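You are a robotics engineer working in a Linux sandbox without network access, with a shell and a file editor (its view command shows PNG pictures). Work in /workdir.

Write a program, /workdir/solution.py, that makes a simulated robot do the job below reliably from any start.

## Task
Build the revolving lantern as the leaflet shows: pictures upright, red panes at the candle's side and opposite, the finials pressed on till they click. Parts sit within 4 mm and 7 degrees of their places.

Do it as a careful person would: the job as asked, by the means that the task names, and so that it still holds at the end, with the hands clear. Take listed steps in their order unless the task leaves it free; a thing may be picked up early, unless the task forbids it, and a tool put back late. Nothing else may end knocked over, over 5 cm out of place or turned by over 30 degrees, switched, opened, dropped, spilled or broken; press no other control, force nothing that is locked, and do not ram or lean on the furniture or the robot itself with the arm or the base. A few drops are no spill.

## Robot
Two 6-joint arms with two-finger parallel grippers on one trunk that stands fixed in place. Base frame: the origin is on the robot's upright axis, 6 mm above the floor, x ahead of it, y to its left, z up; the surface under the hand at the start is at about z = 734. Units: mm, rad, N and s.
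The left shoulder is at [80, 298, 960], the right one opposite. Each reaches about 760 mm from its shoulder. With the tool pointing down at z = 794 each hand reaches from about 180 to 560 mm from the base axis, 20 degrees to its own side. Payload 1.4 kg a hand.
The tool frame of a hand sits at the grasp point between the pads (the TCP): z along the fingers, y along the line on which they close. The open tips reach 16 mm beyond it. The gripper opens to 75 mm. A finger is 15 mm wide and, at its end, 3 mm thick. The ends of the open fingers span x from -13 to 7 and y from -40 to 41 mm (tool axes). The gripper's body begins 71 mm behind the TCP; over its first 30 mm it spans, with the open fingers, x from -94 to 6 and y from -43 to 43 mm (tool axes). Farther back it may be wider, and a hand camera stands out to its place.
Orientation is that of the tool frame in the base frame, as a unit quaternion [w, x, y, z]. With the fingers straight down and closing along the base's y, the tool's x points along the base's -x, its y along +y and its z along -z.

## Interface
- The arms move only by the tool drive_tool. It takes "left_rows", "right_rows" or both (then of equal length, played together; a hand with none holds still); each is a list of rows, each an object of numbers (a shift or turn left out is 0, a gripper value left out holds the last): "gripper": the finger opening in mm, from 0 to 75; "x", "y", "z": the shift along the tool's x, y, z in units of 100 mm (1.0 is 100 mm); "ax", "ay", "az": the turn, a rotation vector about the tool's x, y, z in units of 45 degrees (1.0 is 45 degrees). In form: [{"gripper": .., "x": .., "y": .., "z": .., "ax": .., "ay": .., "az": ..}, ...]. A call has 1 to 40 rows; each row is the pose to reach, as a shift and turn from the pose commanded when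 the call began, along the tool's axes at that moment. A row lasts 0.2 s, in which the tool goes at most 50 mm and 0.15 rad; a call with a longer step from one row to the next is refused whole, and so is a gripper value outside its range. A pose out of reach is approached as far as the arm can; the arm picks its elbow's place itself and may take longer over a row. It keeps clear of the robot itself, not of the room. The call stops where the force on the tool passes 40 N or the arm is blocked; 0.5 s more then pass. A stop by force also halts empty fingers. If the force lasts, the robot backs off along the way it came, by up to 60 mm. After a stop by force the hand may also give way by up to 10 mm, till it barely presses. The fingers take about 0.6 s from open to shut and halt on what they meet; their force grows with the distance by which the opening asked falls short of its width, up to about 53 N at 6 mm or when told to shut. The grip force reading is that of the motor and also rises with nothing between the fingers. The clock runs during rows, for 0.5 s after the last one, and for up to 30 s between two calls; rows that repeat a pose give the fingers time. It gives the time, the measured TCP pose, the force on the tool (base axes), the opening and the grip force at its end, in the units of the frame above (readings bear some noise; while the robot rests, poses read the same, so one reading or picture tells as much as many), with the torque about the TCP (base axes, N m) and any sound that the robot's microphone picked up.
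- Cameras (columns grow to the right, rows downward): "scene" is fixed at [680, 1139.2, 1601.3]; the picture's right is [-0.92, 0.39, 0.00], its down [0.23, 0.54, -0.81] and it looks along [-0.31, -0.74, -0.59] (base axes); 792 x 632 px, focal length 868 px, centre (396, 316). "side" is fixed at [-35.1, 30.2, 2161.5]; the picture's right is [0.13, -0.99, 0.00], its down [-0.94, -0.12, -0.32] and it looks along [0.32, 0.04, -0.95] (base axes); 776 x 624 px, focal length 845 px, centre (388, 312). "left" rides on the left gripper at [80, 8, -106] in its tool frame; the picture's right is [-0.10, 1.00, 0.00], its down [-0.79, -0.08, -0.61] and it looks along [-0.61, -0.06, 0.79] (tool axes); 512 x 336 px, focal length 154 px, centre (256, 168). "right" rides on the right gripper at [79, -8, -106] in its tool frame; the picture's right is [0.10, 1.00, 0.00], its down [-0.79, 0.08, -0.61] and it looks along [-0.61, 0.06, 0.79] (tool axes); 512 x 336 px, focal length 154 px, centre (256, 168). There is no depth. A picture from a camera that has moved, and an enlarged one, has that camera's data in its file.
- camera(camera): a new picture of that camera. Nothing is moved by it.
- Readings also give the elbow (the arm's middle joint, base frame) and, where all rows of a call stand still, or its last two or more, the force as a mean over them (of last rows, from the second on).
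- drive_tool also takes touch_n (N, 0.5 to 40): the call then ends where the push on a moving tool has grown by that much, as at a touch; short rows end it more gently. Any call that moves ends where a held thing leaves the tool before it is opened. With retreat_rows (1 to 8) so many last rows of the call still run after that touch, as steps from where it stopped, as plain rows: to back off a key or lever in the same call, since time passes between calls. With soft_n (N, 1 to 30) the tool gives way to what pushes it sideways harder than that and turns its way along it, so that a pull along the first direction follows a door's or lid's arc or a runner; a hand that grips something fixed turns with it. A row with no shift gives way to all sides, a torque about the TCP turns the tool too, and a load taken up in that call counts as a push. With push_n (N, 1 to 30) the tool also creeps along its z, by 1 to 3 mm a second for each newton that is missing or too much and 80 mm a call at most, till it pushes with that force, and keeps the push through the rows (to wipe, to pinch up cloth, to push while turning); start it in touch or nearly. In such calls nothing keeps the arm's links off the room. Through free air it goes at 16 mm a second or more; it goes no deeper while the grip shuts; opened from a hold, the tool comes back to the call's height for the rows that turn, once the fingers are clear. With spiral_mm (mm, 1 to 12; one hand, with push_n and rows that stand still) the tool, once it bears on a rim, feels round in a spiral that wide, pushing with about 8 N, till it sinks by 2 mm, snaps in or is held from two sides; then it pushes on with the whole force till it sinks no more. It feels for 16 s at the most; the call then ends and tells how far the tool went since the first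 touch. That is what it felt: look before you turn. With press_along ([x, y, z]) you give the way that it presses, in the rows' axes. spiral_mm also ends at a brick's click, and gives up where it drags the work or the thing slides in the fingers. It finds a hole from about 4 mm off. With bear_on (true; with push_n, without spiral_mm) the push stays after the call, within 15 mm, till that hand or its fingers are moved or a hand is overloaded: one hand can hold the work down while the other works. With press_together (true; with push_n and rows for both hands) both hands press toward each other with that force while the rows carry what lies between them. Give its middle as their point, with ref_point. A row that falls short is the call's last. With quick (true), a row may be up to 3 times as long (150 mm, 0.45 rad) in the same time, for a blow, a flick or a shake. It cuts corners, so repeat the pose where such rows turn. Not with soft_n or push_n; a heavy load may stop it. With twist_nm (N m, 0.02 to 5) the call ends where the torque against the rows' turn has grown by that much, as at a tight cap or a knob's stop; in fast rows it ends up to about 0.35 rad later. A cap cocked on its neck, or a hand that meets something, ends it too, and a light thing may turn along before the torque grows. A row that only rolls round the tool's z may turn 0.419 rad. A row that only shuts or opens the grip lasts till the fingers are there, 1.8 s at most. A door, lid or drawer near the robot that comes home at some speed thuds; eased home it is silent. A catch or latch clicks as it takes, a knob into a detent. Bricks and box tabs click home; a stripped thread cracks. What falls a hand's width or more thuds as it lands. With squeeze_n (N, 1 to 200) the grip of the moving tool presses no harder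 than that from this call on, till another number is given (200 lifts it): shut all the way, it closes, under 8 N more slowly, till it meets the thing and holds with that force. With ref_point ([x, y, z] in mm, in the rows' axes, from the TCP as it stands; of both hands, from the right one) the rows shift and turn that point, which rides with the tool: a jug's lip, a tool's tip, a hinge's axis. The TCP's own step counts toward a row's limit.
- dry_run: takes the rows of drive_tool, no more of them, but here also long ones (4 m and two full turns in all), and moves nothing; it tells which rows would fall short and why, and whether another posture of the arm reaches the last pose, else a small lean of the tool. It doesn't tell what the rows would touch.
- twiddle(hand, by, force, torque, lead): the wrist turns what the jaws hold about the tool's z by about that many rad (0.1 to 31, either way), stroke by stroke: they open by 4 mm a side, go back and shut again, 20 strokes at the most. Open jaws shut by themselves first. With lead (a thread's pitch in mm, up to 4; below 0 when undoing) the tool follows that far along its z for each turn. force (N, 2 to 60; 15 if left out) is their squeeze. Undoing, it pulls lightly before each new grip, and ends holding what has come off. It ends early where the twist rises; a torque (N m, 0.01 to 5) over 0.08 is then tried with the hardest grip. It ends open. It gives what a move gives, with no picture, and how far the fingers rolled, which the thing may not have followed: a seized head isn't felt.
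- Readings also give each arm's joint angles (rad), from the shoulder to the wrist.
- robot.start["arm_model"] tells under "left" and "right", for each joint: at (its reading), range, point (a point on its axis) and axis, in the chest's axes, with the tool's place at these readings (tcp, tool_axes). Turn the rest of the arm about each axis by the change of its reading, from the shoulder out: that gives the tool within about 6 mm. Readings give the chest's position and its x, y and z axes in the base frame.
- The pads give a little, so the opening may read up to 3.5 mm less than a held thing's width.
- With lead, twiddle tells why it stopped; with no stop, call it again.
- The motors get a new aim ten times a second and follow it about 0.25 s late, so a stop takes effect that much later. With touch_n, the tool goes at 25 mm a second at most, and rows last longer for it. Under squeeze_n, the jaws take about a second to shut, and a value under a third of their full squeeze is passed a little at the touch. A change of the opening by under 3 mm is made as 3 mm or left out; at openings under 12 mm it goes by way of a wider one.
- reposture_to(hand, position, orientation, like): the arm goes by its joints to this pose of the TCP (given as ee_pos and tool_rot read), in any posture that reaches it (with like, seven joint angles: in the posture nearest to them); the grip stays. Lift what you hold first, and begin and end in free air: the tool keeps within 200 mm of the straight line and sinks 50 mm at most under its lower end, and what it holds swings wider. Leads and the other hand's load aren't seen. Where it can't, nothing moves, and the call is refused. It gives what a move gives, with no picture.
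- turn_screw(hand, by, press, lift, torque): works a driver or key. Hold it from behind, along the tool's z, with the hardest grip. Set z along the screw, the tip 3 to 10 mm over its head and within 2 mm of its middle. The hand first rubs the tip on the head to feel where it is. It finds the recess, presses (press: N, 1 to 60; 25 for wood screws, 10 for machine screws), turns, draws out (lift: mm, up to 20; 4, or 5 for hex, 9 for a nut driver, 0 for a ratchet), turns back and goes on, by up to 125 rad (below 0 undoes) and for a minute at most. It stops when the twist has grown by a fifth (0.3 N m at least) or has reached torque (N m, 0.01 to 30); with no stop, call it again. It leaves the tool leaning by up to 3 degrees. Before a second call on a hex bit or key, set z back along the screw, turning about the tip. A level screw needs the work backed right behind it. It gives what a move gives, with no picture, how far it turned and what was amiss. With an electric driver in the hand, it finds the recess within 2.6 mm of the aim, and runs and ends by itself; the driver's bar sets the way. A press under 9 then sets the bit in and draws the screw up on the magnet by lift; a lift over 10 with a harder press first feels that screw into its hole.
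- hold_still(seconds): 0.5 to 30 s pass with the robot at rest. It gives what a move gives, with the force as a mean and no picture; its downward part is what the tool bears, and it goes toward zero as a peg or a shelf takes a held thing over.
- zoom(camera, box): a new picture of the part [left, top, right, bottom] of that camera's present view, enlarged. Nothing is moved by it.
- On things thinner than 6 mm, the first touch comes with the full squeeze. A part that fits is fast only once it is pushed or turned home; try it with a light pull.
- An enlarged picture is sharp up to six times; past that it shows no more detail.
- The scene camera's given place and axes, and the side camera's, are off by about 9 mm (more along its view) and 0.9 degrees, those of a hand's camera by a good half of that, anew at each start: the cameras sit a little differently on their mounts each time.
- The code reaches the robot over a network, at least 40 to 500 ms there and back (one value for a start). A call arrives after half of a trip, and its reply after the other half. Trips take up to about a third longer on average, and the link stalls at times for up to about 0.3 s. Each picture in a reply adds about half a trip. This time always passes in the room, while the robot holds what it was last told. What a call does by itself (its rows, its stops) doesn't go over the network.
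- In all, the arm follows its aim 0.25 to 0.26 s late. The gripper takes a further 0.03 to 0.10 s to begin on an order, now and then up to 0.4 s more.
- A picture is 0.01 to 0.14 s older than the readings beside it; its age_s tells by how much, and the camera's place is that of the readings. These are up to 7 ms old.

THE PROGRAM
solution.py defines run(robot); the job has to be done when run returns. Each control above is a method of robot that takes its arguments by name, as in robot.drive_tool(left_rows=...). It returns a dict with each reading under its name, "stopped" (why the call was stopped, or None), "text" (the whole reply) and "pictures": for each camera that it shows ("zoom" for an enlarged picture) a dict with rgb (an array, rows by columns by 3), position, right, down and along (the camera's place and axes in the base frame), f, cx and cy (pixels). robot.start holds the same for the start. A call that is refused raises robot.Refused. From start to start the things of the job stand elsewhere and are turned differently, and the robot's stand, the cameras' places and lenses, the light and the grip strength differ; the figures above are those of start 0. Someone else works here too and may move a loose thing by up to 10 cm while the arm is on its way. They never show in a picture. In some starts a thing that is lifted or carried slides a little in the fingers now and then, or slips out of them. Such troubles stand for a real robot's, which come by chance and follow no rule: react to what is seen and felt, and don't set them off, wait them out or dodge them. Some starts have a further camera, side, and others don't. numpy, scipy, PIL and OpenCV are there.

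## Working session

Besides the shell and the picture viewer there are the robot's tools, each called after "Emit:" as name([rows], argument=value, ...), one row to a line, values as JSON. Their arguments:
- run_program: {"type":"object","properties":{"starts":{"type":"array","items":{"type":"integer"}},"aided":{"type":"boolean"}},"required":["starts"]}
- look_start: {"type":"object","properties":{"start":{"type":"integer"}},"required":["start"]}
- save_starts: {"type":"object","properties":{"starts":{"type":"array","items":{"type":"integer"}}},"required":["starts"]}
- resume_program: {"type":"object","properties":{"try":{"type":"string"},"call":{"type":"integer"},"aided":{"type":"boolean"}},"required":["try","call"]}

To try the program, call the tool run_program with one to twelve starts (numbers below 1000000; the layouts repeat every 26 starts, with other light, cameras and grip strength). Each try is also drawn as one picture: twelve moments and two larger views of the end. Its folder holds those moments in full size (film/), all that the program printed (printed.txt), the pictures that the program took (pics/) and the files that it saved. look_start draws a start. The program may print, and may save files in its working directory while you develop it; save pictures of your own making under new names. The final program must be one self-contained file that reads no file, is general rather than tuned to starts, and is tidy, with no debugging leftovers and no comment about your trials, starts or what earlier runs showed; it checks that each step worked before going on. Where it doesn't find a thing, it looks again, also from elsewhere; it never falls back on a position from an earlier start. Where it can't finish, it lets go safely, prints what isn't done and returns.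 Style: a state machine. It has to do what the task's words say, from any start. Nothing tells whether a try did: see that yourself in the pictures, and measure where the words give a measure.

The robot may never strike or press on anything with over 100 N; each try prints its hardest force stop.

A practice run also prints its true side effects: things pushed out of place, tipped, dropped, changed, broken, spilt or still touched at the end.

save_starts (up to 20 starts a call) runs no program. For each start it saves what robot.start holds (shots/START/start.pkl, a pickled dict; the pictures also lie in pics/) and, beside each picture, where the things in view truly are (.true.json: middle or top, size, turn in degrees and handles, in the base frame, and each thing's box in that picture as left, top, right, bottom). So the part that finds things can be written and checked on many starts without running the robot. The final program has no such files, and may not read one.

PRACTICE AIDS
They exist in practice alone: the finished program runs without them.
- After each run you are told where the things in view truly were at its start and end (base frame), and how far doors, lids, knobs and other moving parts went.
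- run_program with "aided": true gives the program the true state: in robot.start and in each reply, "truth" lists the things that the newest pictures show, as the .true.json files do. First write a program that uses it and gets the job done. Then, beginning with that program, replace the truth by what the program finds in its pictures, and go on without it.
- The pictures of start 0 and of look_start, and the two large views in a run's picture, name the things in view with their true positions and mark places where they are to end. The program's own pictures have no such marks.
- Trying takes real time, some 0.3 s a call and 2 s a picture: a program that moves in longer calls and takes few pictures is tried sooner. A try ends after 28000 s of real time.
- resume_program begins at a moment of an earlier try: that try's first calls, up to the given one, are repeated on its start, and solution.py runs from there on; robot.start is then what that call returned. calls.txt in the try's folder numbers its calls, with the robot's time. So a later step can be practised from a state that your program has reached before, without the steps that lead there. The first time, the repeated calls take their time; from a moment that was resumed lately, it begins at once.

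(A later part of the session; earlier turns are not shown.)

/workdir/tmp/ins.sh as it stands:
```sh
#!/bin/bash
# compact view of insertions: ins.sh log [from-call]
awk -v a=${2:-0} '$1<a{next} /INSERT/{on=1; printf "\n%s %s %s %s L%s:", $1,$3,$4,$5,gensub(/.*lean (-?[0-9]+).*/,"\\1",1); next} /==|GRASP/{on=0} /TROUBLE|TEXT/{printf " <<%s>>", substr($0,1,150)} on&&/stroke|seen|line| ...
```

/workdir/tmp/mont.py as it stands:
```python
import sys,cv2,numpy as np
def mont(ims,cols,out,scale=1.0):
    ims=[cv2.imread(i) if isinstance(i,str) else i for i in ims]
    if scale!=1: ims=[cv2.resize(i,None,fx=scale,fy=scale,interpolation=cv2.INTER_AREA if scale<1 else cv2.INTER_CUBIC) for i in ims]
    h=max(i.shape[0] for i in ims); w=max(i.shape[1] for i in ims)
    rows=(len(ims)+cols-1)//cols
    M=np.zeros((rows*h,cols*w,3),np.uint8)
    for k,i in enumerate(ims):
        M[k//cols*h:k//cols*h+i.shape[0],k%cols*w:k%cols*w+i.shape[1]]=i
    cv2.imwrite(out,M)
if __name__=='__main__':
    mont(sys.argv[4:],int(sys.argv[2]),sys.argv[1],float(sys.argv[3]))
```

Emit:
run_program(starts=[1,2,3,7,9,13,15,18], aided=true)

```text
start 1: the program ran to its end; ended at 1003 s after 523 calls; force stops 0; side effects: sh wheel is still touched; picture: runs/013_start1/film.png
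truly, at the start (base frame, mm): lantern base middle [332.0, 230.0, 755.0], turned -74.0 degrees; lantern post middle [615.0, 119.0, 834.0], turned -80.0 degrees; lantern post middle [625.0, 65.0, 834.0], turned -80.0 degrees; lantern post middle [635.0, 11.0, 834.0], turned -80.0 degrees; lantern post middle [645.0, -43.0, 834.0], turned -80.0 degrees; lantern pane middle [432.0, 440.0, 814.0], turned -65.0 degrees; lantern pane middle [465.0, 455.0, 814.0], turned -65.0 degrees; lantern pane middle [501.0, 471.0, 814.0], turned -65.0 degrees; lantern pane middle [534.0, 487.0, 814.0], turned -65.0 degrees; battery candle middle [514.0, -150.0, 768.0], turned -170.0 degrees; spindle middle [606.0, 173.0, 822.0], turned -80.0 degrees; vane wheel middle [494.0, 21.0, 778.0], turned 73.0 degrees; top frame middle [295.0, 412.0, 750.0], turned 22.0 degrees; finial middle [348.0, 90.0, 755.0], turned -53.0 degrees; finial middle [326.0, 20.0, 755.0], turned -126.0 degrees; finial middle [424.0, -22.0, 755.0], turned 99.0 degrees
truly, at the end (base frame, mm): lantern base middle [346.0, 6.0, 755.0], turned -86.0 degrees; lantern post middle [614.0, 118.0, 834.0], turned -79.0 degrees; lantern post middle [624.0, 64.0, 834.0], turned -79.0 degrees; lantern post middle [634.0, 10.0, 834.0], turned -79.0 degrees; lantern post middle [645.0, -44.0, 834.0], turned -79.0 degrees; lantern pane middle [432.0, 440.0, 814.0], turned -65.0 degrees; lantern pane middle [465.0, 455.0, 814.0], turned -65.0 degrees; lantern pane middle [501.0, 471.0, 814.0], turned -65.0 degrees; lantern pane middle [534.0, 487.0, 814.0], turned -65.0 degrees; battery candle middle [316.0, 4.0, 773.0], turned -149.0 degrees; spindle middle [338.0, 13.0, 822.0], turned -98.0 degrees; vane wheel middle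 [333.0, 17.0, 898.0], turned 23.0 degrees; top frame middle [295.0, 412.0, 750.0], turned 22.0 degrees; finial middle [567.0, 263.0, 755.0], turned -100.0 degrees; finial middle [483.0, 311.0, 755.0], turned -85.0 degrees; finial middle [480.0, 136.0, 755.0], turned 170.0 degrees
FIT_WHEEL: the vane wheel does not go into the spindle
FIT_WHEEL: the vane wheel does not go into the spindle
FIT_WHEEL: the vane wheel does not go into the spindle
FIT_WHEEL: the vane wheel does not go into the spindle
FIT_WHEEL: the vane wheel does not go into the spindle
FIT_WHEEL: the vane wheel does not go into the spindle
Not done: the spindle does not sit right at the centre hole.
Not done: there is no part at the spindle.
Not done: there is no part at socket 1.
Not done: there is no part at socket 2.
Not done: there is no part at socket 3.
Not done: there is no part at socket 4.
Not done: there is no part at side 1.
Not done: there is no part at side 2.
Not done: there is no part at side 3.
Not done: there is no part at side 4.
Not done: there is no part at the pegs.
Not done: there is no part at peg 1.
Not done: there is no part at peg 2.
Not done: there is no part at peg 3.
Not done: there is no part at peg 4.
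calls 523 t 1001.2

start 2: the program ran to its end; ended at 275 s after 118 calls; force stops 0; side effects: none; picture: runs/013_start2/film.png
truly, at the start (base frame, mm): lantern base middle [358.0, 146.0, 758.0], turned -75.0 degrees; lantern post middle [551.0, -5.0, 836.0], turned -76.0 degrees; lantern post middle [564.0, -58.0, 836.0], turned -76.0 degrees; lantern post middle [578.0, -112.0, 836.0], turned -76.0 degrees; lantern post middle [591.0, -165.0, 836.0], turned -76.0 degrees; lantern pane middle [432.0, 412.0, 817.0], turned -83.0 degrees; lantern pane middle [468.0, 416.0, 817.0], turned -83.0 degrees; lantern pane middle [507.0, 421.0, 817.0], turned -83.0 degrees; lantern pane middle [543.0, 425.0, 817.0], turned -83.0 degrees; battery candle middle [371.0, -137.0, 771.0], turned -134.0 degrees; spindle middle [538.0, 48.0, 824.0], turned -76.0 degrees; vane wheel middle [461.0, -226.0, 781.0], turned -83.0 degrees; top frame middle [326.0, 338.0, 753.0], turned -177.0 degrees; finial middle [248.0, 15.0, 757.0], turned 72.0 degrees; finial middle [331.0, 7.0, 757.0], turned 107.0 degrees; finial middle [328.0, -93.0, 757.0], turned -5.0 degrees
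truly, at the end (base frame, mm): lantern base middle [358.0, 146.0, 758.0], turned -75.0 degrees; lantern post middle [551.0, -5.0, 836.0], turned -76.0 degrees; lantern post middle [564.0, -58.0, 836.0], turned -76.0 degrees; lantern post middle [578.0, -112.0, 836.0], turned -76.0 degrees; lantern post middle [591.0, -165.0, 836.0], turned -76.0 degrees; lantern pane middle [432.0, 412.0, 817.0], turned -83.0 degrees; lantern pane middle [468.0, 416.0, 817.0], turned -83.0 degrees; lantern pane middle [507.0, 421.0, 817.0], turned -83.0 degrees; lantern pane middle [543.0, 425.0, 817.0], turned -83.0 degrees; battery candle middle [371.0, -137.0, 771.0], turned -134.0 degrees; spindle middle [538.0, 48.0, 824.0], turned -76.0 degrees; vane wheel middle [461.0, -226.0, 781.0], turned -83.0 degrees; top frame middle [326.0, 338.0, 753.0], turned -177.0 degrees; finial middle [248.0, 15.0, 757.0], turned 72.0 degrees; finial middle [502.0, 163.0, 757.0], turned 179.0 degrees; finial middle [328.0, -93.0, 757.0], turned -5.0 degrees
solution.py:2342: RuntimeWarning: invalid value encountered in arccos
  def lean(T): return 'lean %.0f' % np.degrees(np.arccos(-T[2, 2]) * -np.sign(T[2, 0]))
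CLEAR_SITE: the fingers missed the finial
CLEAR_SITE: a pose is out of the left arm's reach
CLEAR_SITE: a pose is out of the left arm's reach
CLEAR_SITE: a pose is out of the left arm's reach
CLEAR_SITE: a pose is out of the left arm's reach
CLEAR_SITE: a pose is out of the left arm's reach
Not done: there is no part at the candle's well.
Not done: there is no part at the centre hole.
Not done: there is no part at the spindle.
Not done: there is no part at socket 1.
Not done: there is no part at socket 2.
Not done: there is no part at socket 3.
Not done: there is no part at socket 4.
Not done: there is no part at side 1.
Not done: there is no part at side 2.
Not done: there is no part at side 3.
Not done: there is no part at side 4.
Not done: there is no part at the pegs.
Not done: there is no part at peg 1.
Not done: there is no part at peg 2.
Not done: there is no part at peg 3.
Not done: there is no part at peg 4.
calls 118 t 274.6

start 3: the program ran to its end; ended at 463 s after 281 calls; force stops 0; side effects: sh wheel is still touched; picture: runs/013_start3/film.png
truly, at the start (base frame, mm): lantern base middle [462.0, 169.0, 745.0], turned -80.0 degrees; lantern post middle [519.0, -121.0, 824.0], turned -94.0 degrees; lantern post middle [515.0, -176.0, 824.0], turned -94.0 degrees; lantern post middle [511.0, -231.0, 824.0], turned -94.0 degrees; lantern post middle [507.0, -286.0, 824.0], turned -94.0 degrees; lantern pane middle [580.0, 408.0, 804.0], turned -118.0 degrees; lantern pane middle [611.0, 390.0, 804.0], turned -118.0 degrees; lantern pane middle [646.0, 372.0, 804.0], turned -118.0 degrees; lantern pane middle [678.0, 355.0, 804.0], turned -118.0 degrees; battery candle middle [426.0, -249.0, 758.0], turned 135.0 degrees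; spindle middle [523.0, -66.0, 812.0], turned -94.0 degrees; vane wheel middle [430.0, 1.0, 768.0], turned -157.0 degrees; top frame middle [424.0, 422.0, 740.0], turned -30.0 degrees; finial middle [273.0, 3.0, 744.0], turned 167.0 degrees; finial middle [261.0, -108.0, 744.0], turned 166.0 degrees; finial middle [313.0, -115.0, 744.0], turned 42.0 degrees
truly, at the end (base frame, mm): lantern base middle [248.0, 40.0, 745.0], turned -92.0 degrees; lantern post middle [519.0, -122.0, 824.0], turned -94.0 degrees; lantern post middle [515.0, -176.0, 824.0], turned -94.0 degrees; lantern post middle [511.0, -231.0, 824.0], turned -94.0 degrees; lantern post middle [507.0, -286.0, 824.0], turned -94.0 degrees; lantern pane middle [580.0, 408.0, 804.0], turned -118.0 degrees; lantern pane middle [611.0, 390.0, 804.0], turned -118.0 degrees; lantern pane middle [646.0, 372.0, 804.0], turned -118.0 degrees; lantern pane middle [678.0, 355.0, 804.0], turned -118.0 degrees; battery candle middle [217.0, 40.0, 763.0], turned 147.0 degrees; spindle middle [247.0, 39.0, 810.0], turned -36.0 degrees; vane wheel middle [51.0, -112.0, 1065.0], turned -57.0 degrees; top frame middle [424.0, 422.0, 740.0], turned -30.0 degrees; finial middle [341.0, -202.0, 744.0], turned -123.0 degrees; finial middle [338.0, 296.0, 744.0], turned 155.0 degrees; finial middle [316.0, 149.0, 744.0], turned -159.0 degrees
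solution.py:2342: RuntimeWarning: invalid value encountered in arccos
  def lean(T): return 'lean %.0f' % np.degrees(np.arccos(-T[2, 2]) * -np.sign(T[2, 0]))
FIT_WHEEL: the vane wheel sticks in the spindle
FIT_WHEEL: a pose is out of the left arm's reach
FIT_WHEEL: a pose is out of the left arm's reach
FIT_WHEEL: a pose is out of the left arm's reach
FIT_WHEEL: a pose is out of the left arm's reach
FIT_WHEEL: the vane wheel can't get to the spindle as it is held
Not done: the spindle does not sit right at the centre hole.
Not done: there is no part at the spindle.
Not done: there is no part at socket 1.
Not done: there is no part at socket 2.
Not done: there is no part at socket 3.
Not done: there is no part at socket 4.
Not done: there is no part at side 1.
Not done: there is no part at side 2.
Not done: there is no part at side 3.
Not done: there is no part at side 4.
Not done: there is no part at the pegs.
Not done: there is no part at peg 1.
Not done: there is no part at peg 2.
Not done: there is no part at peg 3.
Not done: there is no part at peg 4.
calls 281 t 462.9

start 7: the program ran to its end; ended at 664 s after 405 calls; force stops 0; side effects: sh pane0 is still touched; picture: runs/013_start7/film.png
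truly, at the start (base frame, mm): lantern base middle [539.0, 237.0, 753.0], turned 38.0 degrees; lantern post middle [620.0, 49.0, 832.0], turned -77.0 degrees; lantern post middle [633.0, -4.0, 832.0], turned -77.0 degrees; lantern post middle [645.0, -58.0, 832.0], turned -77.0 degrees; lantern post middle [658.0, -111.0, 832.0], turned -77.0 degrees; lantern pane middle [418.0, 443.0, 812.0], turned -74.0 degrees; lantern pane middle [453.0, 453.0, 812.0], turned -74.0 degrees; lantern pane middle [491.0, 464.0, 812.0], turned -74.0 degrees; lantern pane middle [525.0, 474.0, 812.0], turned -74.0 degrees; battery candle middle [572.0, -271.0, 766.0], turned -166.0 degrees; spindle middle [607.0, 103.0, 820.0], turned -77.0 degrees; vane wheel middle [341.0, 137.0, 776.0], turned 124.0 degrees; top frame middle [330.0, 296.0, 748.0], turned -166.0 degrees; finial middle [344.0, 33.0, 753.0], turned -47.0 degrees; finial middle [454.0, -95.0, 753.0], turned -127.0 degrees; finial middle [514.0, -203.0, 753.0], turned 119.0 degrees
truly, at the end (base frame, mm): lantern base middle [348.0, 4.0, 753.0], turned -90.0 degrees; lantern post middle [291.0, -52.0, 830.0], turned 0.0 degrees; lantern post middle [404.0, -52.0, 830.0], turned -91.0 degrees; lantern post middle [292.0, 60.0, 830.0], turned -1.0 degrees; lantern post middle [404.0, 59.0, 830.0], turned -89.0 degrees; lantern pane middle [403.0, 2.0, 987.0], turned 84.0 degrees; lantern pane middle [348.0, -52.0, 824.0], turned 180.0 degrees; lantern pane middle [490.0, 464.0, 812.0], turned -74.0 degrees; lantern pane middle [525.0, 473.0, 812.0], turned -74.0 degrees; battery candle middle [317.0, 3.0, 771.0], turned -122.0 degrees; spindle middle [348.0, 3.0, 818.0], turned -105.0 degrees; vane wheel middle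 [347.0, 3.0, 844.0], turned 147.0 degrees; top frame middle [330.0, 296.0, 748.0], turned -166.0 degrees; finial middle [512.0, -16.0, 753.0], turned -4.0 degrees; finial middle [435.0, 148.0, 753.0], turned -178.0 degrees; finial middle [514.0, -203.0, 753.0], turned 119.0 degrees
PLACE_BASE: the base is not where it was
FIT_PANES: the pane does not go into side 1
FIT_PANES: the pane can't get to side 1 as it is held
FIT_PANES: the pane can't get to side 1 as it is held
FIT_PANES: the pane can't get to side 1 as it is held
FIT_PANES: the pane can't get to side 1 as it is held
FIT_PANES: the pane can't get to side 1 as it is held
Not done: the post does not sit right at socket 2.
Not done: there is no part at side 1.
Not done: there is no part at side 2.
Not done: there is no part at side 3.
Not done: there is no part at the pegs.
Not done: there is no part at peg 1.
Not done: there is no part at peg 2.
Not done: there is no part at peg 3.
Not done: there is no part at peg 4.
calls 405 t 664.0

start 9: the program ran to its end; ended at 342 s after 172 calls; force stops 0; side effects: sh finial3 on the floor; picture: runs/013_start9/film.png
truly, at the start (base frame, mm): lantern base middle [443.0, 178.0, 749.0], turned -96.0 degrees; lantern post middle [543.0, -37.0, 827.0], turned -80.0 degrees; lantern post middle [553.0, -91.0, 827.0], turned -80.0 degrees; lantern post middle [562.0, -145.0, 827.0], turned -80.0 degrees; lantern post middle [571.0, -199.0, 827.0], turned -80.0 degrees; lantern pane middle [394.0, 485.0, 808.0], turned -72.0 degrees; lantern pane middle [428.0, 497.0, 808.0], turned -72.0 degrees; lantern pane middle [466.0, 509.0, 808.0], turned -72.0 degrees; lantern pane middle [500.0, 520.0, 808.0], turned -72.0 degrees; battery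 candle middle [455.0, -80.0, 762.0], turned -41.0 degrees; spindle middle [534.0, 18.0, 815.0], turned -80.0 degrees; vane wheel middle [662.0, -99.0, 772.0], turned 159.0 degrees; top frame middle [286.0, 378.0, 744.0], turned 94.0 degrees; finial middle [336.0, -17.0, 752.0], turned -102.0 degrees; finial middle [374.0, -2.0, 748.0], turned -98.0 degrees; finial middle [383.0, -107.0, 748.0], turned -14.0 degrees
truly, at the end (base frame, mm): lantern base middle [339.0, 9.0, 749.0], turned -90.0 degrees; lantern post middle [543.0, -37.0, 827.0], turned -80.0 degrees; lantern post middle [553.0, -91.0, 827.0], turned -80.0 degrees; lantern post middle [562.0, -145.0, 827.0], turned -80.0 degrees; lantern post middle [571.0, -199.0, 827.0], turned -80.0 degrees; lantern pane middle [394.0, 485.0, 808.0], turned -72.0 degrees; lantern pane middle [428.0, 497.0, 808.0], turned -72.0 degrees; lantern pane middle [466.0, 509.0, 808.0], turned -72.0 degrees; lantern pane middle [500.0, 520.0, 808.0], turned -72.0 degrees; battery candle middle [309.0, 8.0, 767.0], turned -40.0 degrees; spindle middle [534.0, 18.0, 815.0], turned -80.0 degrees; vane wheel middle [662.0, -99.0, 772.0], turned 159.0 degrees; top frame middle [286.0, 378.0, 744.0], turned 94.0 degrees; finial middle [291.0, 219.0, 752.0], turned -132.0 degrees; finial middle [473.0, 324.0, 748.0], turned -108.0 degrees; finial middle [308.0, 145.0, 748.0], turned 5.0 degrees
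CLEAR_SITE: stopped in row 7 (left hand): the held thing left the tool; the commanded pose is now the measured one
CLEAR_SITE: something on the table has been moved
FIT_SPINDLE: no spindle can be brought to the centre hole
FIT_SPINDLE: no spindle can be brought to the centre hole
FIT_SPINDLE: no spindle can be brought to the centre hole
FIT_SPINDLE: no spindle can be brought to the centre hole
FIT_SPINDLE: no spindle can be brought to the centre hole
FIT_SPINDLE: no spindle can be brought to the centre hole
Not done: there is no part at the centre hole.
Not done: there is no part at the spindle.
Not done: there is no part at socket 1.
Not done: there is no part at socket 2.
Not done: there is no part at socket 3.
Not done: there is no part at socket 4.
Not done: there is no part at side 1.
Not done: there is no part at side 2.
Not done: there is no part at side 3.
Not done: there is no part at side 4.
Not done: there is no part at the pegs.
Not done: there is no part at peg 1.
Not done: there is no part at peg 2.
Not done: there is no part at peg 3.
Not done: there is no part at peg 4.
calls 172 t 341.1

start 13: the program ran to its end; ended at 560 s after 403 calls; force stops 0; side effects: none; picture: runs/013_start13/film.png
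truly, at the start (base frame, mm): lantern base middle [319.0, 102.0, 754.0], turned -87.0 degrees; lantern post middle [503.0, -70.0, 832.0], turned -97.0 degrees; lantern post middle [496.0, -125.0, 832.0], turned -97.0 degrees; lantern post middle [490.0, -180.0, 832.0], turned -97.0 degrees; lantern post middle [483.0, -234.0, 832.0], turned -97.0 degrees; lantern pane middle [505.0, 373.0, 813.0], turned -101.0 degrees; lantern pane middle [540.0, 366.0, 813.0], turned -101.0 degrees; lantern pane middle [579.0, 358.0, 813.0], turned -101.0 degrees; lantern pane middle [615.0, 351.0, 813.0], turned -101.0 degrees; battery candle middle [394.0, -239.0, 767.0], turned -46.0 degrees; spindle middle [509.0, -16.0, 820.0], turned -97.0 degrees; vane wheel middle [703.0, -218.0, 777.0], turned -75.0 degrees; top frame middle [384.0, 427.0, 749.0], turned 93.0 degrees; finial middle [366.0, -115.0, 753.0], turned 37.0 degrees; finial middle [305.0, -115.0, 753.0], turned -144.0 degrees; finial middle [376.0, -162.0, 753.0], turned -164.0 degrees
truly, at the end (base frame, mm): lantern base middle [309.0, 14.0, 754.0], turned -82.0 degrees; lantern post middle [503.0, -70.0, 832.0], turned -97.0 degrees; lantern post middle [496.0, -125.0, 832.0], turned -97.0 degrees; lantern post middle [490.0, -180.0, 832.0], turned -97.0 degrees; lantern post middle [483.0, -234.0, 832.0], turned -97.0 degrees; lantern pane middle [505.0, 373.0, 813.0], turned -101.0 degrees; lantern pane middle [540.0, 366.0, 813.0], turned -101.0 degrees; lantern pane middle [579.0, 358.0, 813.0], turned -101.0 degrees; lantern pane middle [615.0, 351.0, 813.0], turned -101.0 degrees; battery candle middle [280.0, 9.0, 772.0], turned 8.0 degrees; spindle middle [320.0, 13.0, 771.0], turned -137.0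 degrees; vane wheel middle [282.0, 39.0, 804.0], turned 57.0 degrees; top frame middle [384.0, 427.0, 749.0], turned 93.0 degrees; finial middle [496.0, 176.0, 753.0], turned 56.0 degrees; finial middle [483.0, 91.0, 753.0], turned -136.0 degrees; finial middle [376.0, -162.0, 753.0], turned -164.0 degrees
FIT_WHEEL: the vane wheel does not go into the spindle
FIT_WHEEL: the vane wheel did not stay at the spindle
SEARCH: not found: vane wheel
SEARCH: not found: vane wheel
SEARCH: not found: vane wheel
SEARCH: not found: vane wheel
Not done: the spindle does not sit right at the centre hole.
Not done: there is no part at the spindle.
Not done: there is no part at socket 1.
Not done: there is no part at socket 2.
Not done: there is no part at socket 3.
Not done: there is no part at socket 4.
Not done: there is no part at side 1.
Not done: there is no part at side 2.
Not done: there is no part at side 3.
Not done: there is no part at side 4.
Not done: there is no part at the pegs.
Not done: there is no part at peg 1.
Not done: there is no part at peg 2.
Not done: there is no part at peg 3.
Not done: there is no part at peg 4.
calls 403 t 559.6

start 15: the program ran to its end; ended at 566 s after 421 calls; force stops 0; side effects: none; picture: runs/013_start15/film.png
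truly, at the start (base frame, mm): lantern base middle [473.0, 100.0, 743.0], turned -167.0 degrees; lantern post middle [625.0, -89.0, 822.0], turned -83.0 degrees; lantern post middle [631.0, -144.0, 822.0], turned -83.0 degrees; lantern post middle [638.0, -199.0, 822.0], turned -83.0 degrees; lantern post middle [644.0, -253.0, 822.0], turned -83.0 degrees; lantern pane middle [462.0, 296.0, 802.0], turned -100.0 degrees; lantern pane middle [497.0, 290.0, 802.0], turned -100.0 degrees; lantern pane middle [536.0, 283.0, 802.0], turned -100.0 degrees; lantern pane middle [572.0, 277.0, 802.0], turned -100.0 degrees; battery candle middle [496.0, -251.0, 756.0], turned 119.0 degrees; spindle middle [619.0, -35.0, 810.0], turned -83.0 degrees; vane wheel middle [476.0, -141.0, 766.0], turned 47.0 degrees; top frame middle [309.0, 311.0, 738.0], turned 171.0 degrees; finial middle [311.0, 140.0, 742.0], turned 15.0 degrees; finial middle [376.0, -48.0, 742.0], turned 89.0 degrees; finial middle [321.0, -225.0, 742.0], turned 18.0 degrees
truly, at the end (base frame, mm): lantern base middle [289.0, -60.0, 743.0], turned -177.0 degrees; lantern post middle [623.0, -90.0, 822.0], turned -83.0 degrees; lantern post middle [630.0, -145.0, 822.0], turned -83.0 degrees; lantern post middle [637.0, -199.0, 822.0], turned -83.0 degrees; lantern post middle [644.0, -254.0, 822.0], turned -83.0 degrees; lantern pane middle [462.0, 296.0, 802.0], turned -100.0 degrees; lantern pane middle [497.0, 290.0, 802.0], turned -100.0 degrees; lantern pane middle [536.0, 283.0, 802.0], turned -100.0 degrees; lantern pane middle [572.0, 277.0, 802.0], turned -100.0 degrees; battery candle middle [287.0, -30.0, 761.0], turned 152.0 degrees; spindle middle [213.0, -78.0, 756.0], turned -74.0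 degrees; vane wheel middle [229.0, -103.0, 794.0], turned 73.0 degrees; top frame middle [309.0, 311.0, 738.0], turned 171.0 degrees; finial middle [311.0, 140.0, 742.0], turned 15.0 degrees; finial middle [364.0, -150.0, 742.0], turned 80.0 degrees; finial middle [321.0, -225.0, 742.0], turned 18.0 degrees
FIT_WHEEL: the vane wheel did not stay at the spindle
SEARCH: not found: vane wheel
SEARCH: not found: vane wheel
SEARCH: not found: vane wheel
SEARCH: not found: vane wheel
SEARCH: not found: vane wheel
Not done: the spindle does not sit right at the centre hole.
Not done: there is no part at the spindle.
Not done: there is no part at socket 1.
Not done: there is no part at socket 2.
Not done: there is no part at socket 3.
Not done: there is no part at socket 4.
Not done: there is no part at side 1.
Not done: there is no part at side 2.
Not done: there is no part at side 3.
Not done: there is no part at side 4.
Not done: there is no part at the pegs.
Not done: there is no part at peg 1.
Not done: there is no part at peg 2.
Not done: there is no part at peg 3.
Not done: there is no part at peg 4.
calls 421 t 566.2

start 18: the program ran to its end; ended at 813 s after 425 calls; force stops 0; side effects: none; picture: runs/013_start18/film.png
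truly, at the start (base frame, mm): lantern base middle [352.0, 212.0, 743.0], turned 104.0 degrees; lantern post middle [607.0, -5.0, 822.0], turned -48.0 degrees; lantern post middle [643.0, -46.0, 822.0], turned -48.0 degrees; lantern post middle [680.0, -87.0, 822.0], turned -48.0 degrees; lantern post middle [716.0, -128.0, 822.0], turned -48.0 degrees; lantern pane middle [351.0, 448.0, 802.0], turned -62.0 degrees; lantern pane middle [383.0, 465.0, 802.0], turned -62.0 degrees; lantern pane middle [418.0, 484.0, 802.0], turned -62.0 degrees; lantern pane middle [450.0, 500.0, 802.0], turned -62.0 degrees; battery candle middle [499.0, -76.0, 756.0], turned -103.0 degrees; spindle middle [570.0, 36.0, 810.0], turned -48.0 degrees; vane wheel middle [386.0, 22.0, 766.0], turned 126.0 degrees; top frame middle [541.0, 247.0, 738.0], turned -146.0 degrees; finial middle [450.0, 97.0, 743.0], turned -83.0 degrees; finial middle [430.0, -50.0, 743.0], turned 29.0 degrees; finial middle [458.0, 36.0, 743.0], turned -69.0 degrees
truly, at the end (base frame, mm): lantern base middle [346.0, 1.0, 743.0], turned 180.0 degrees; lantern post middle [402.0, 56.0, 820.0], turned -1.0 degrees; lantern post middle [290.0, 57.0, 820.0], turned 0.0 degrees; lantern post middle [402.0, -55.0, 820.0], turned -90.0 degrees; lantern post middle [290.0, -55.0, 820.0], turned 0.0 degrees; lantern pane middle [377.0, 461.0, 802.0], turned -64.0 degrees; lantern pane middle [409.0, 477.0, 802.0], turned -64.0 degrees; lantern pane middle [346.0, -54.0, 814.0], turned 180.0 degrees; lantern pane middle [474.0, 508.0, 802.0], turned -64.0 degrees; battery candle middle [345.0, 30.0, 761.0], turned -73.0 degrees; spindle middle [346.0, 0.0, 808.0], turned -75.0 degrees; vane wheel middle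 [346.0, 0.0, 834.0], turned 24.0 degrees; top frame middle [546.0, 186.0, 738.0], turned -147.0 degrees; finial middle [477.0, 325.0, 743.0], turned -72.0 degrees; finial middle [581.0, 428.0, 743.0], turned 108.0 degrees; finial middle [510.0, 810.0, 746.0], turned -77.0 degrees
CLEAR_SITE: something on the table has been moved
FIT_WHEEL: no vane wheel can be brought to the spindle
FIT_WHEEL: no vane wheel can be brought to the spindle
FIT_POSTS: something on the table has been moved
FIT_POSTS: something on the table has been moved
SORT_PANES: the pane rack is not where it was
FIT_PANES: something on the table has been moved
SEARCH: the left arm has no free way
SEARCH: the left arm has no free way
SEARCH: the left arm has no free way
SEARCH: the left arm has no free way
SEARCH: the left arm has no free way
Not done: there is no part at side 2.
Not done: there is no part at side 3.
Not done: there is no part at side 4.
Not done: there is no part at the pegs.
Not done: there is no part at peg 1.
Not done: there is no part at peg 2.
Not done: there is no part at peg 3.
Not done: there is no part at peg 4.
calls 425 t 813.0
```

```bash
cd /workdir
for s in 1 3 13 15; do echo "--- $s"; tmp/ins.sh runs/013_start$s/log.txt | grep -A1 -m1 "vane" | cut -c1-900; done; for s in 7 18; do echo "--- $s"; tmp/ins.sh runs/013_start$s/log.txt | grep  "vane" | cut -c1-500; done
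```

```text
--- 1
198 vane wheel the L31: se(17.4 -27.9 65.8) st(13.7 -16.8 65.2) se(12.6 -22.5 64.6) st(10.5 -16.9 69.5) se(7.9 -22.1 68.6) st(-6.9 8.6 67.7) se(-11.0 15.2 66.6) st(-4.6 11.7 69.0) se(-2.8 10.9 68.5) st(-3.0 8.4 67.0) se(-3.0 8.2 67.2) st(-1.9 6.5 67.2) se(-2.5 6.7 67.7) st(-0.9 5.1 68.2) se(-0.5 5.6 67.6) st(-0.5 6.5 68.4) se(-0.3 6.8 68.9) st(0.3 6.7 69.4) se(1.2 7.3 69.2) st(-0.3 6.5 69.9) se(-0.2 6.5 69.9) st(0.3 6.8 70.7) se(0.5 6.8 71.0) st(0.3 7.1 70.2) se(0.2 6.6 70.9) st(-0.3 5.3 69.7) se(0.1 5.3 69.4) st(-0.1 5.4 67.1) se(-0.2 5.9 66.9) st(0.8 6.4 69.5) se(0.9 6.4 70.0) st(0.9 6.1 69.1) se(1.0 6.2 69.4) <<248 TROUBLE the vane wheel does not go into the spindle>>
253 vane wheel the L38: se(7.0 -13.0 112.2) st(7.3 -11.9 91.7) se(7.5 -11.5 91.9) st(4.2 -2.6 50.3) se(4.3 -3.1 50.7) st(2.6 -0.7 49.3) se(3.0 -1.1 49.0) st(1.6 1.6 49.1) se(1.2 1.0 48.0) st(1.3 1.0 48.9) se(1.3 0.6 49.6) st(1.1 0.8 47.5) se(1.1 0.9 47.4) st(1.4 1.3 49.4) se(1.5 2.1 49.9) st(-0.1 2.5 47.5) se(0.1 3.5 48.6) st(-0.6 2.3 46.2) se(-0.5 1.8 45.8) st(0.9 3.2 49.0) se(0.8 3.5 49.9) st(0.1 2.3 45.4) se(0.4 1.8 45.4) st(-0.1 1.5 46.3) se(-0.1 1.6 46.4) st(0.8 3.3 48.1) se(0.9 2.5 48.3) st(1.4 2.5 49.1) se(1.3 2.0 49.1) st(0.3 2.0 48.2) se(0.6 2.9 49.3) st(0.5 1.0 48.5) se(0.9 0.8 47.5) <<303 TROUBLE the vane wheel does not go into the spindle>>
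--- 3
52 vane wheel a L36: se(0.2 -0.7 21.8) st(-1.5 0.7 4.8) li(-0.4 -0.8 0.2) li(-0.0 -0.0 -0.0) se(0.4 0.1 0.0)
71 finial a free L-16: se(-0.8 -0.9 21.4) st(-1.5 -1.4 3.8) li(0.5 0.3 -0.7) li(-0.0 0.0 0.0) se(-2.1 -1.2 -0.0)
--- 13
165 vane wheel the L48: se(18.7 -25.0 70.4) st(13.2 -15.0 57.9) se(10.6 -23.7 59.1) st(2.9 -4.1 57.9) se(6.1 -24.6 58.0) st(-6.0 -7.3 71.9) se(-6.2 -19.4 72.0) st(-10.0 -18.3 74.1) se(-10.0 -18.1 74.6) st(-10.5 -17.4 74.5) se(-10.1 -17.8 74.9) st(-10.5 -17.5 74.8) se(-10.1 -17.7 74.9) st(-10.5 -17.6 74.8) se(-10.3 -17.5 75.0) st(-10.6 -17.5 74.7) se(-10.3 -17.4 75.0) st(-10.7 -17.0 74.7) se(-10.2 -17.1 75.0) st(-10.7 -16.8 74.9) se(-10.3 -16.9 75.0) st(-10.8 -16.5 74.9) se(-12.3 -20.1 75.1) st(-12.9 -19.9 74.7) se(-10.3 -19.1 73.0) st(-10.9 -18.8 72.7) se(-10.3 -18.9 73.0) st(-10.9 -18.8 72.7) se(-10.3 -18.7 73.1) st(-10.7 -18.5 72.8) se(-10.3 -18.7 73.0) st(-10.6 -18.4 72.8) se(-10.4 -18.5 72.9) <<215 TROUBLE the vane wheel does not go into the spindle>>
220 vane wheel the L35: se(-4.2 -1.2 45.0) st(7.6 23.6 26.5) se(4.0 19.4 30.1) li(-3.2 -0.0 -13.0) se(-2.3 0.7 -24.0) li(0.0 0.0 0.0) se(-0.0 0.0 -0.0) <<233 TROUBLE the vane wheel did not stay at the spindle>> <<279 TROUBLE not found: vane wheel>> <<321 TROUBLE not found: vane wheel>> <<362 TROUBLE not found: vane wheel>> <<403 TROUBLE not found: vane wheel>>
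--- 15
145 vane wheel the L33: se(27.1 -12.8 68.8) st(18.2 -6.2 60.4) se(25.0 -4.9 61.0) st(9.0 2.5 42.7) se(29.1 -3.8 43.4) st(6.5 6.0 42.4) se(27.4 5.3 42.9) st(4.7 6.6 43.1) se(26.6 4.0 43.0) st(3.9 3.5 43.6) se(26.0 2.2 43.7) st(3.4 -2.1 43.9) se(20.2 -2.4 44.4) st(-2.3 -12.8 38.3) se(-3.6 -16.0 37.8) li(-23.5 5.8 -19.2) se(-33.4 10.2 -19.0) li(0.0 -0.0 0.0) se(0.0 -0.0 -0.0) <<176 TROUBLE the vane wheel did not stay at the spindle>> <<228 TROUBLE not found: vane wheel>> <<277 TROUBLE not found: vane wheel>> <<325 TROUBLE not found: vane wheel>> <<372 TROUBLE not found: vane wheel>> <<421 TROUBLE not found: vane wheel>>
--- 7
170 vane wheel the L30: se(2.2 0.1 61.2) st(-1.0 0.8 45.1) se(-0.7 -0.4 46.0) st(0.1 -0.7 35.2) se(-0.2 -1.0 35.0) li(0.9 -0.4 -0.1) se(1.0 0.3 -0.5) li(-0.0 -0.0 0.0) se(-0.2 0.0 -0.7)
--- 18
55 vane wheel a L36: se(-1.5 1.7 21.2) st(-1.6 1.0 4.4) li(1.0 -1.8 1.1) li(-0.0 0.0 0.0) se(0.6 -0.6 0.0)
174 spindle the centre L40: se(-1.1 -0.6 35.9) st(-1.1 -0.2 18.8) se(-0.3 -1.6 19.3) st(-0.2 -0.3 8.0) se(0.0 0.9 8.5) li(0.7 -0.7 0.1) se(0.5 0.1 0.5) li(0.0 -0.0 0.0) se(0.4 0.0 0.2) <<190 TROUBLE no vane wheel can be brought to the spindle>> <<191 TROUBLE no vane wheel can be brought to the spindle>>
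203 vane wheel a L36: se(-0.2 -1.9 21.0) st(-2.1 0.9 4.9) li(0.9 1.0 -0.4) li(-0.0 0.0 0.0) se(1.2 0.7 0.0)
223 vane wheel the L58: se(-3.2 0.9 62.1) st(-0.9 -0.9 45.6) se(2.2 -1.4 46.0) st(0.1 2.4 34.2) se(0.3 1.5 34.8) li(1.0 -0.6 -0.2) se(1.4 -0.1 -0.0) li(0.0 0.0 -0.0) se(0.0 -0.3 -0.3) <<240 TROUBLE the left arm has no free way>>
```

```bash
cd /workdir && awk '$1>=184 && $1<=204' runs/013_start1/log.txt | cut -c1-170; awk '$1>=133 && $1<=150' runs/013_start15/log.txt | cut -c1-170; cat tmp/lib.py; ls tmp/*.py | tr '\n' ' '
```

```text
184   line  [0.0 0.0 -0.0|0 -0 -0] F [ 0.1 -0.4 -0.5] open 19.8
185   look r base:100/0/0.1 cand:91/0/0.0 spin:88/1/0.6
186   look l base:95/1/0.4 cand:95/0/0.0 spin:85/1/0.4
186   seen [0.3 0.3 0.4|-1 0 0]
186 == FIT_WHEEL t=405 cpu=54
187 GRASP vane wheel right [491.5  20.7 782.2] lean 30 cost 0.8
188   glide l 2 [ 129.  560. 1057.] off 7 open 19.8
189   glide r 1 [493.  18. 857.] off 4 open 40.8
190   look r whee:86/1/0.9
191   stroke  [-0.5 0.2 26.0|-0 7 3] F [ 0.1 -0.1  0. ] open 40.8
192   stroke  [-1.0 -0.2 2.7|0 0 3] F [-2.2 -0.2  1.6] open 40.8
193   stroke  [0.8 0.4 0.1|1 3 2] F [-0.9  0.   2. ] open 40.8
194   grip 0  F [ 0.1 -0.1  0.6] open 13.8
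195   line   F [-0.2  0.8 -1.3] open 13.8
196   look r whee:83/0/1.2
197   glide l 1 [ 249.   57. 1013.] off 8 open 74.9
198   glide r 2 [362.  -2. 946.] off 33 open 13.8
198 INSERT vane wheel the spindle [348.    1.2 817.6] lean 31 q [ 0.76  0.29  1.43  0.89 -0.23 -0.54]
199   look l base:97/4/2.4 spin:94/5/2.5 whee:82/3/3.3
200   look r base:86/0/3.5 cand:93/1/0.3 spin:85/4/3.7 whee:84/11/2.3
200   seen [17.4 -27.9 65.8|102 31 -22]
201   stroke  [13.7 -16.8 65.2|-54 -60 -16] F [ 2.4 -0.4  1.6] open 13.8
202   look l base:99/11/1.9 spin:88/1/1.0 whee:78/2/0.8
203   look r base:96/13/1.8 cand:94/2/0.2 spin:90/1/2.1 whee:87/1/0.2
203   seen [12.6 -22.5 64.6|2 -82 -4]
204   stroke  [10.5 -16.9 69.5|-20 -50 1] F [ 2.  -0.8  1.2] open 13.8
133   look l base:98/0/0.1 cand:95/0/0.0 spin:89/0/0.5
134   look r base:98/0/0.2 cand:94/0/0.1 spin:87/0/0.1
134   seen [0.4 0.2 0.3|2 0 -0]
134 == FIT_WHEEL t=230 cpu=47
135 GRASP vane wheel right [ 476.7 -142.9  766.6] lean 30 cost 0.8
136   glide r 2 [ 477. -143.  841.] off 8 open 40.6
137   look r whee:78/1/1.8
138   stroke  [-1.5 0.4 26.6|1 3 -1] F [-0.7  0.   0.4] open 40.6
139   stroke  [-0.9 -0.1 1.6|-1 6 2] F [-0.2  0.1  1. ] open 40.6
140   stroke  [1.2 -0.1 0.7|0 -3 4] F [ 0.8 -0.6  1.3] open 40.6
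141   grip 0  F [-0.8 -0.3  2.7] open 13.1
142   line   F [ 1.2 -0.2 -1.2] open 13.1
143   look r whee:83/0/1.7
144   glide l 1 [297. 180. 912.] off 3 open 75.0
145   glide r 2 [373.   3. 934.] off 39 open 13.0
145 INSERT vane wheel the spindle [359.3  -1.5 802. ] lean 33 q [ 0.8   0.27  1.51  0.74  0.03 -0.  ]
146   look l base:95/0/0.4 cand:97/0/0.2 spin:89/11/1.6 whee:75/1/1.7
147   look r base:96/5/1.5 cand:100/0/0.1 spin:90/0/0.5 whee:75/1/0.4
147   seen [27.1 -12.8 68.8|27 100 -11]
148   stroke  [18.2 -6.2 60.4|-17 -74 -5] F [2.3 0.5 2.4] open 13.0
149   look l base:98/0/0.0 cand:97/0/0.1 spin:86/2/1.6 whee:78/5/1.8
150   look r base:99/8/1.5 cand:93/0/0.1 spin:89/0/0.3 whee:82/0/0.1
150   seen [25.0 -4.9 61.0|-43 -19 -16]
import sys,json,pickle,glob,time
sys.path+=['tmp']; from mont import mont
exec(compile(''.join(open(f).read() for f in sorted(glob.glob('src/[1-8][0-9]_*.py'))),'solution.py','exec'))
np.set_printoptions(linewidth=200,suppress=True,precision=2)
class Fake:
    def __init__(s,start): s.start=start
def overlay(view,matches,k=1):
    im=cv2.resize((255*(view.rgb[:,:,::-1]/255)**.7).astype(np.uint8),None,fx=k,fy=k)
    for m in matches:
        for T,c in ((m.expected,(255,0,0)),(m.pose,(0,255,0))):
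            for p in (view.pixels(apply(T,m.outline(T)[0]))+.5)*k-.5: cv2.circle(im,tuple(np.round(p*16).astype(int).tolist()),9,c,-1,cv2.LINE_AA,4)
    return im
def true_pose(t):
    T=shift(*t['centre'])@turn('z',np.radians(t['yaw']))
    if t['name']=='finial' and t['tilt']>30: T=T@turn('y',-np.radians(t['tilt']))
    return T@shift(z=-t['size'][2]/2)
def true_scene(s):
    st=pickle.load(open(f'shots/{s}/start.pkl','rb')); S=Scene(Fake(st))
    tr=list({(t['name'],tuple(t['centre'])):t for f in sorted(glob.glob(f'shots/{s}/pics/*.true.json'))[::-1] for t in json.load(open(f))['things']}.values())
    g=lambda n:[true_pose(t) for t in tr if t['name']==n]; z=g('lantern base')[0][2,3]; S.table.value=shift(z=z); sg=spread(.1,.001)
    for t,n in((S.base,'lantern base'),(S.frame,'top frame'),(S.wheel,'vane wheel'),(S.candle,'battery candle')): t.put(S.table,g(n)[0],sg)
    for t,T in zip(S.finials,g('finial')): t.put(S.table,T,sg)
    S.post_rack.put(S.table,g('spindle')[0]@shift(110,0,-8),sg); P=g('lantern pane'); T=P[0].copy(); T[:3,3]=np.mean(P,0)[:3,3]-8*UP; S.pane_rack.put(S.table,T,sg)
    return S
tmp/c1.py tmp/c2.py tmp/c3.py tmp/c4.py tmp/c5.py tmp/c6.py tmp/d1.py tmp/d2.py tmp/d3.py tmp/d4.py tmp/d5.py tmp/dim.py tmp/e1.py tmp/e2.py tmp/e3.py tmp/e4.py tmp/e5.py tmp/e6.py tmp/e7.py tmp/extra.py tmp/f1.py tmp/f2.py tmp/f3.py tmp/lib.py tmp/mont.py tmp/o1.py tmp/o2.py tmp/ov.py tmp/sim.py tmp/t1.py tmp/t2.py tmp/t3.py tmp/t4.py tmp/t5.py tmp/v1.py tmp/v2.py tmp/v3.py 
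```

```bash
cd /workdir && grep -n -B16 -A8 -m1 "missed" runs/013_start2/log.txt | cut -d- -f2- | cut -c1-170; echo; echo ---9; grep -B14 -A22 -m1 "left the tool" runs/013_start9/log.txt | cut -c1-200; cat tmp/v3.py | head -30
```

```text
55   line  [-0.0 -0.9 -1.6|0 -3 1] F [-1.7  1.2  1.8] open 17.2
57   grip 32 [0.3 -0.6 -1.1|2 -5 1] F [0.5 0.1 0.4] open 32.4
58   line  [0.0 0.0 0.0|0 0 0] F [ 0.9 -0.6 -1.1] open 32.4
59   look l fini:89/2/4.0
59   seen [-2.0 -1.2 -0.0|0 0 13]
59 == CLEAR_SITE t=137 cpu=38
60 GRASP finial left [249.4  14.1 758.3] lean nan cost 4.3
61   glide l 1 [250.  17. 813.] off 6 open 38.2
62   identify left fini:95/8/3.6 [250.1   9.7 758.3]
63   stroke  [-2.6 -0.3 39.8|2 8 7] F [-0.2  0.3  0.2] open 38.2
64   stroke  [-2.6 0.1 40.4|16 11 2] F [0.2 0.2 1.1] open 38.2
65   stroke  [1.3 -1.1 43.7|19 -2 -2] F [ 0.6 -0.5  1.2] open 38.2
66   stroke  [5.3 -3.2 44.0|28 -11 5] F [-0.2  0.4  0.2] open 38.2
67   stroke  [-0.1 -3.5 44.1|27 5 6] F [-0.9  0.2  1. ] open 38.2
68   grip 0  F [-0.4  0.5  0.6] open 0.0
69   grip 38  F [-0.5  0.6  0.8] open 37.8
72:69 TROUBLE the fingers missed the finial
69 == RECOVER t=160 cpu=40
69 == SEARCH t=160 cpu=40
69 == CLEAR_SITE t=160 cpu=40
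70 GRASP finial left [250.1   9.7 758.3] lean nan cost 4.4
71   glide l 1 [239.   8. 936.] off 475 open 37.8
72   identify left fini:92/7/8.0 [251.5  12.6 758.4]
73   stroke  [13.6 -23.6 252.6|103 15 20] F [-0.2  2.6 -1. ] open 37.8
75   stroke  [8.9 -23.8 220.6|102 53 18] F [ 0.8 -2.3  1. ] open 37.8

---9
37   glide r 1 [452.  75. 873.] off 6 open 75.0
38   look r base:100/5/1.9
39   glide r 1 [346. 215. 894.] off 9 open 75.0
40   look r base:100/1/0.4
41   glide r 1 [ 112. -591. 1069.] off 5 open 75.0
41 == CHOOSE_SITE t=91 cpu=31
41 == CLEAR_SITE t=91 cpu=31
42 GRASP finial left [373.2   4.3 748.3] lean 40 cost 5.1
43   glide l 1 [374.  12. 798.] off 8 open 38.1
44   identify left fini:89/8/9.7 [372.7  -0.5 748.5]
45   stroke  [-1.5 0.7 25.9|2 8 3] F [1.5 0.3 0.3] open 38.1
46   stroke  [-1.2 -1.8 2.8|0 -1 -3] F [-0.3 -0.3  2. ] open 38.1
47   stroke  [-1.0 -0.3 -0.7|-2 2 -3] F [-0.5 -0.4  1.7] open 38.1
48   grip 0  F [-0.7  0.4  0.7] open 17.4
49 TEXT stopped in row 7 (left hand): the held thing left the tool; the commanded pose is now the measured one ['stopped in row 7 (left hand): the held thing left the tool; the commanded pose is now t
49 TROUBLE stopped in row 7 (left hand): the held thing left the tool; the commanded pose is now the measured one
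49 == RECOVER t=111 cpu=33
50   grip 0  F [ 0.1  0.1 -0. ] open 0.0
50 == SEARCH t=112 cpu=34
51   glide l 1 [ 141.  569. 1058.] off 4 open 0.0
53   identify side fini:90/3/4.2 [422.6   2.5 748.4]
53 == CLEAR_SITE t=118 cpu=36
54 GRASP finial left [422.6   2.5 748.4] lean 16 cost 3.0
55   glide l 2 [421.   6. 804.] off 6 open 38.1
56   identify left fini:90/7/6.7 [422.6   2.8 748.5]
57   stroke  [-2.0 0.4 26.6|-1 8 6] F [-0.5  0.4  0.9] open 38.1
58   stroke  [-1.3 0.2 0.6|-1 1 1] F [-0.8  1.5  0.2] open 38.1
59   stroke  [0.8 -0.8 0.7|2 -1 -1] F [0.2 0.  0.6] open 38.1
60   grip 0  F [-0.6 -0.1  0.9] open 17.1
61   line   F [ 0.5 -0.8 -0.5] open 17.1
62   look l fini:87/1/1.8
64   glide l 2 [469. 330. 780.] off 3 open 17.1
64 INSERT finial a free spot [484.8 325.9 748.1] lean 16 q [0.05 0.61 1.6  0.6  0.03 0.25]
65   look l fini:79/1/1.4
65   seen [-1.5 2.1 22.9|12 45 8]
66   stroke  [-0.8 0.9 4.2|2 5 -0] F [-0.1 -1.1  1.2] open 17.1
67   line  [-1.0 0.7 0.1|2 2 0] F [-0.3  0.9  5.6] open 17.1
import pickle,sys,cv2,numpy as np,glob
sys.path+=['tmp','src']
from mont import mont
from vis0 import *
pics=pickle.load(open(sorted(glob.glob('runs/*/log.pkl'))[-1],'rb'))
ims=[]
for i,(tag,p,C,P,tr) in enumerate(pics):
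    v=View(p); d=P-C[:3,3]; d/=np.linalg.norm(d); r=np.cross(d,[0,0,1]); r/=np.linalg.norm(r); dn=np.cross(d,r)
    S=25 if tag in('finial','ptop') else 55 if tag in('wheel','frame') else 30
    g=(np.mgrid[0:400,0:400]-199.5)/200*S
    uv=v.px(apply(inv(C),P+g[1][...,None]*r+g[0][...,None]*dn)).astype(np.float32)
    im=cv2.remap(p['rgb'][:,:,::-1].copy(),uv[...,0],uv[...,1],cv2.INTER_CUBIC); im=(255*(im/255)**.75).astype(np.uint8)
    cv2.putText(im,f'{i} {tag} {S/200}',(2,14),0,.5,(0,255,0)); ims.append(im)
mont(ims,5,'tmp/a.png')
```

```bash
cd /workdir && ls runs/013_start2 runs/013_start2/film; sed -n 62,73p runs/013_start2/calls.txt | cut -c1-300; cat > tmp/rec.py <<'E'
import zipfile,pickle,sys
sys.path+=['tmp']
from lib import *
def rec(run,n):
    r=pickle.loads(zipfile.ZipFile(f'runs/{run}/rec.zip').read('%04d.pkl'%n)); r['pic']['rgb']=cv2.imdecode(np.frombuffer(r['pic']['rgb'],np.uint8),1)[:,:,::-1]; return r
def nums(run): return [int(n[:4]) for n in zipfile.ZipFile(f'runs/{run}/rec.zip').namelist() if n.endswith('pkl')]
E
python3 - <<'E'
import sys; sys.path+=['tmp']
from rec import *
for n in (62,72):
    r=rec('013_start2',n); print(r['snap']['a'][0][0])
print(r['truth'][:1])
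E
```

```text
runs/013_start2:
calls.txt
film
film.png
log.txt
pics
printed.txt
rec.zip
solution.py

runs/013_start2/film:
00_0s.png
01_19s.png
02_38s.png
03_53s.png
04_80s.png
05_101s.png
06_121s.png
07_145s.png
08_174s.png
09_206s.png
10_245s.png
11_275s.png
62 144.9 s zoom
63 148.1 s drive_tool
64 149.7 s drive_tool
65 151.4 s drive_tool
66 153.8 s drive_tool
67 156.8 s drive_tool
68 157.9 s drive_tool
69 159.5 s drive_tool
70 160.2 s zoom
71 162.4 s drive_tool
72 162.7 s zoom
73 165.0 s drive_tool
[-1.15  0.48  1.65  0.9  -0.02  0.77]
[-1.21  0.37  1.31  1.38 -0.08  0.71]
[{'name': 'lantern base', 'centre': [358.0, 146.0, 758.0], 'size': [152.0, 152.0, 20.0], 'yaw': -75.0, 'tilt': 0, 'foot_top_z': [748.0, 768.0]}]
```

```bash
cd /workdir && python3 tmp/mont.py tmp/a.png 2 0.9 runs/013_start2/film/07_145s.png runs/013_start2/film/08_174s.png; python3 -c "
import cv2; print(cv2.imread('/workdir/tmp/a.png').shape)"
```

```text
(360, 1152, 3)
```

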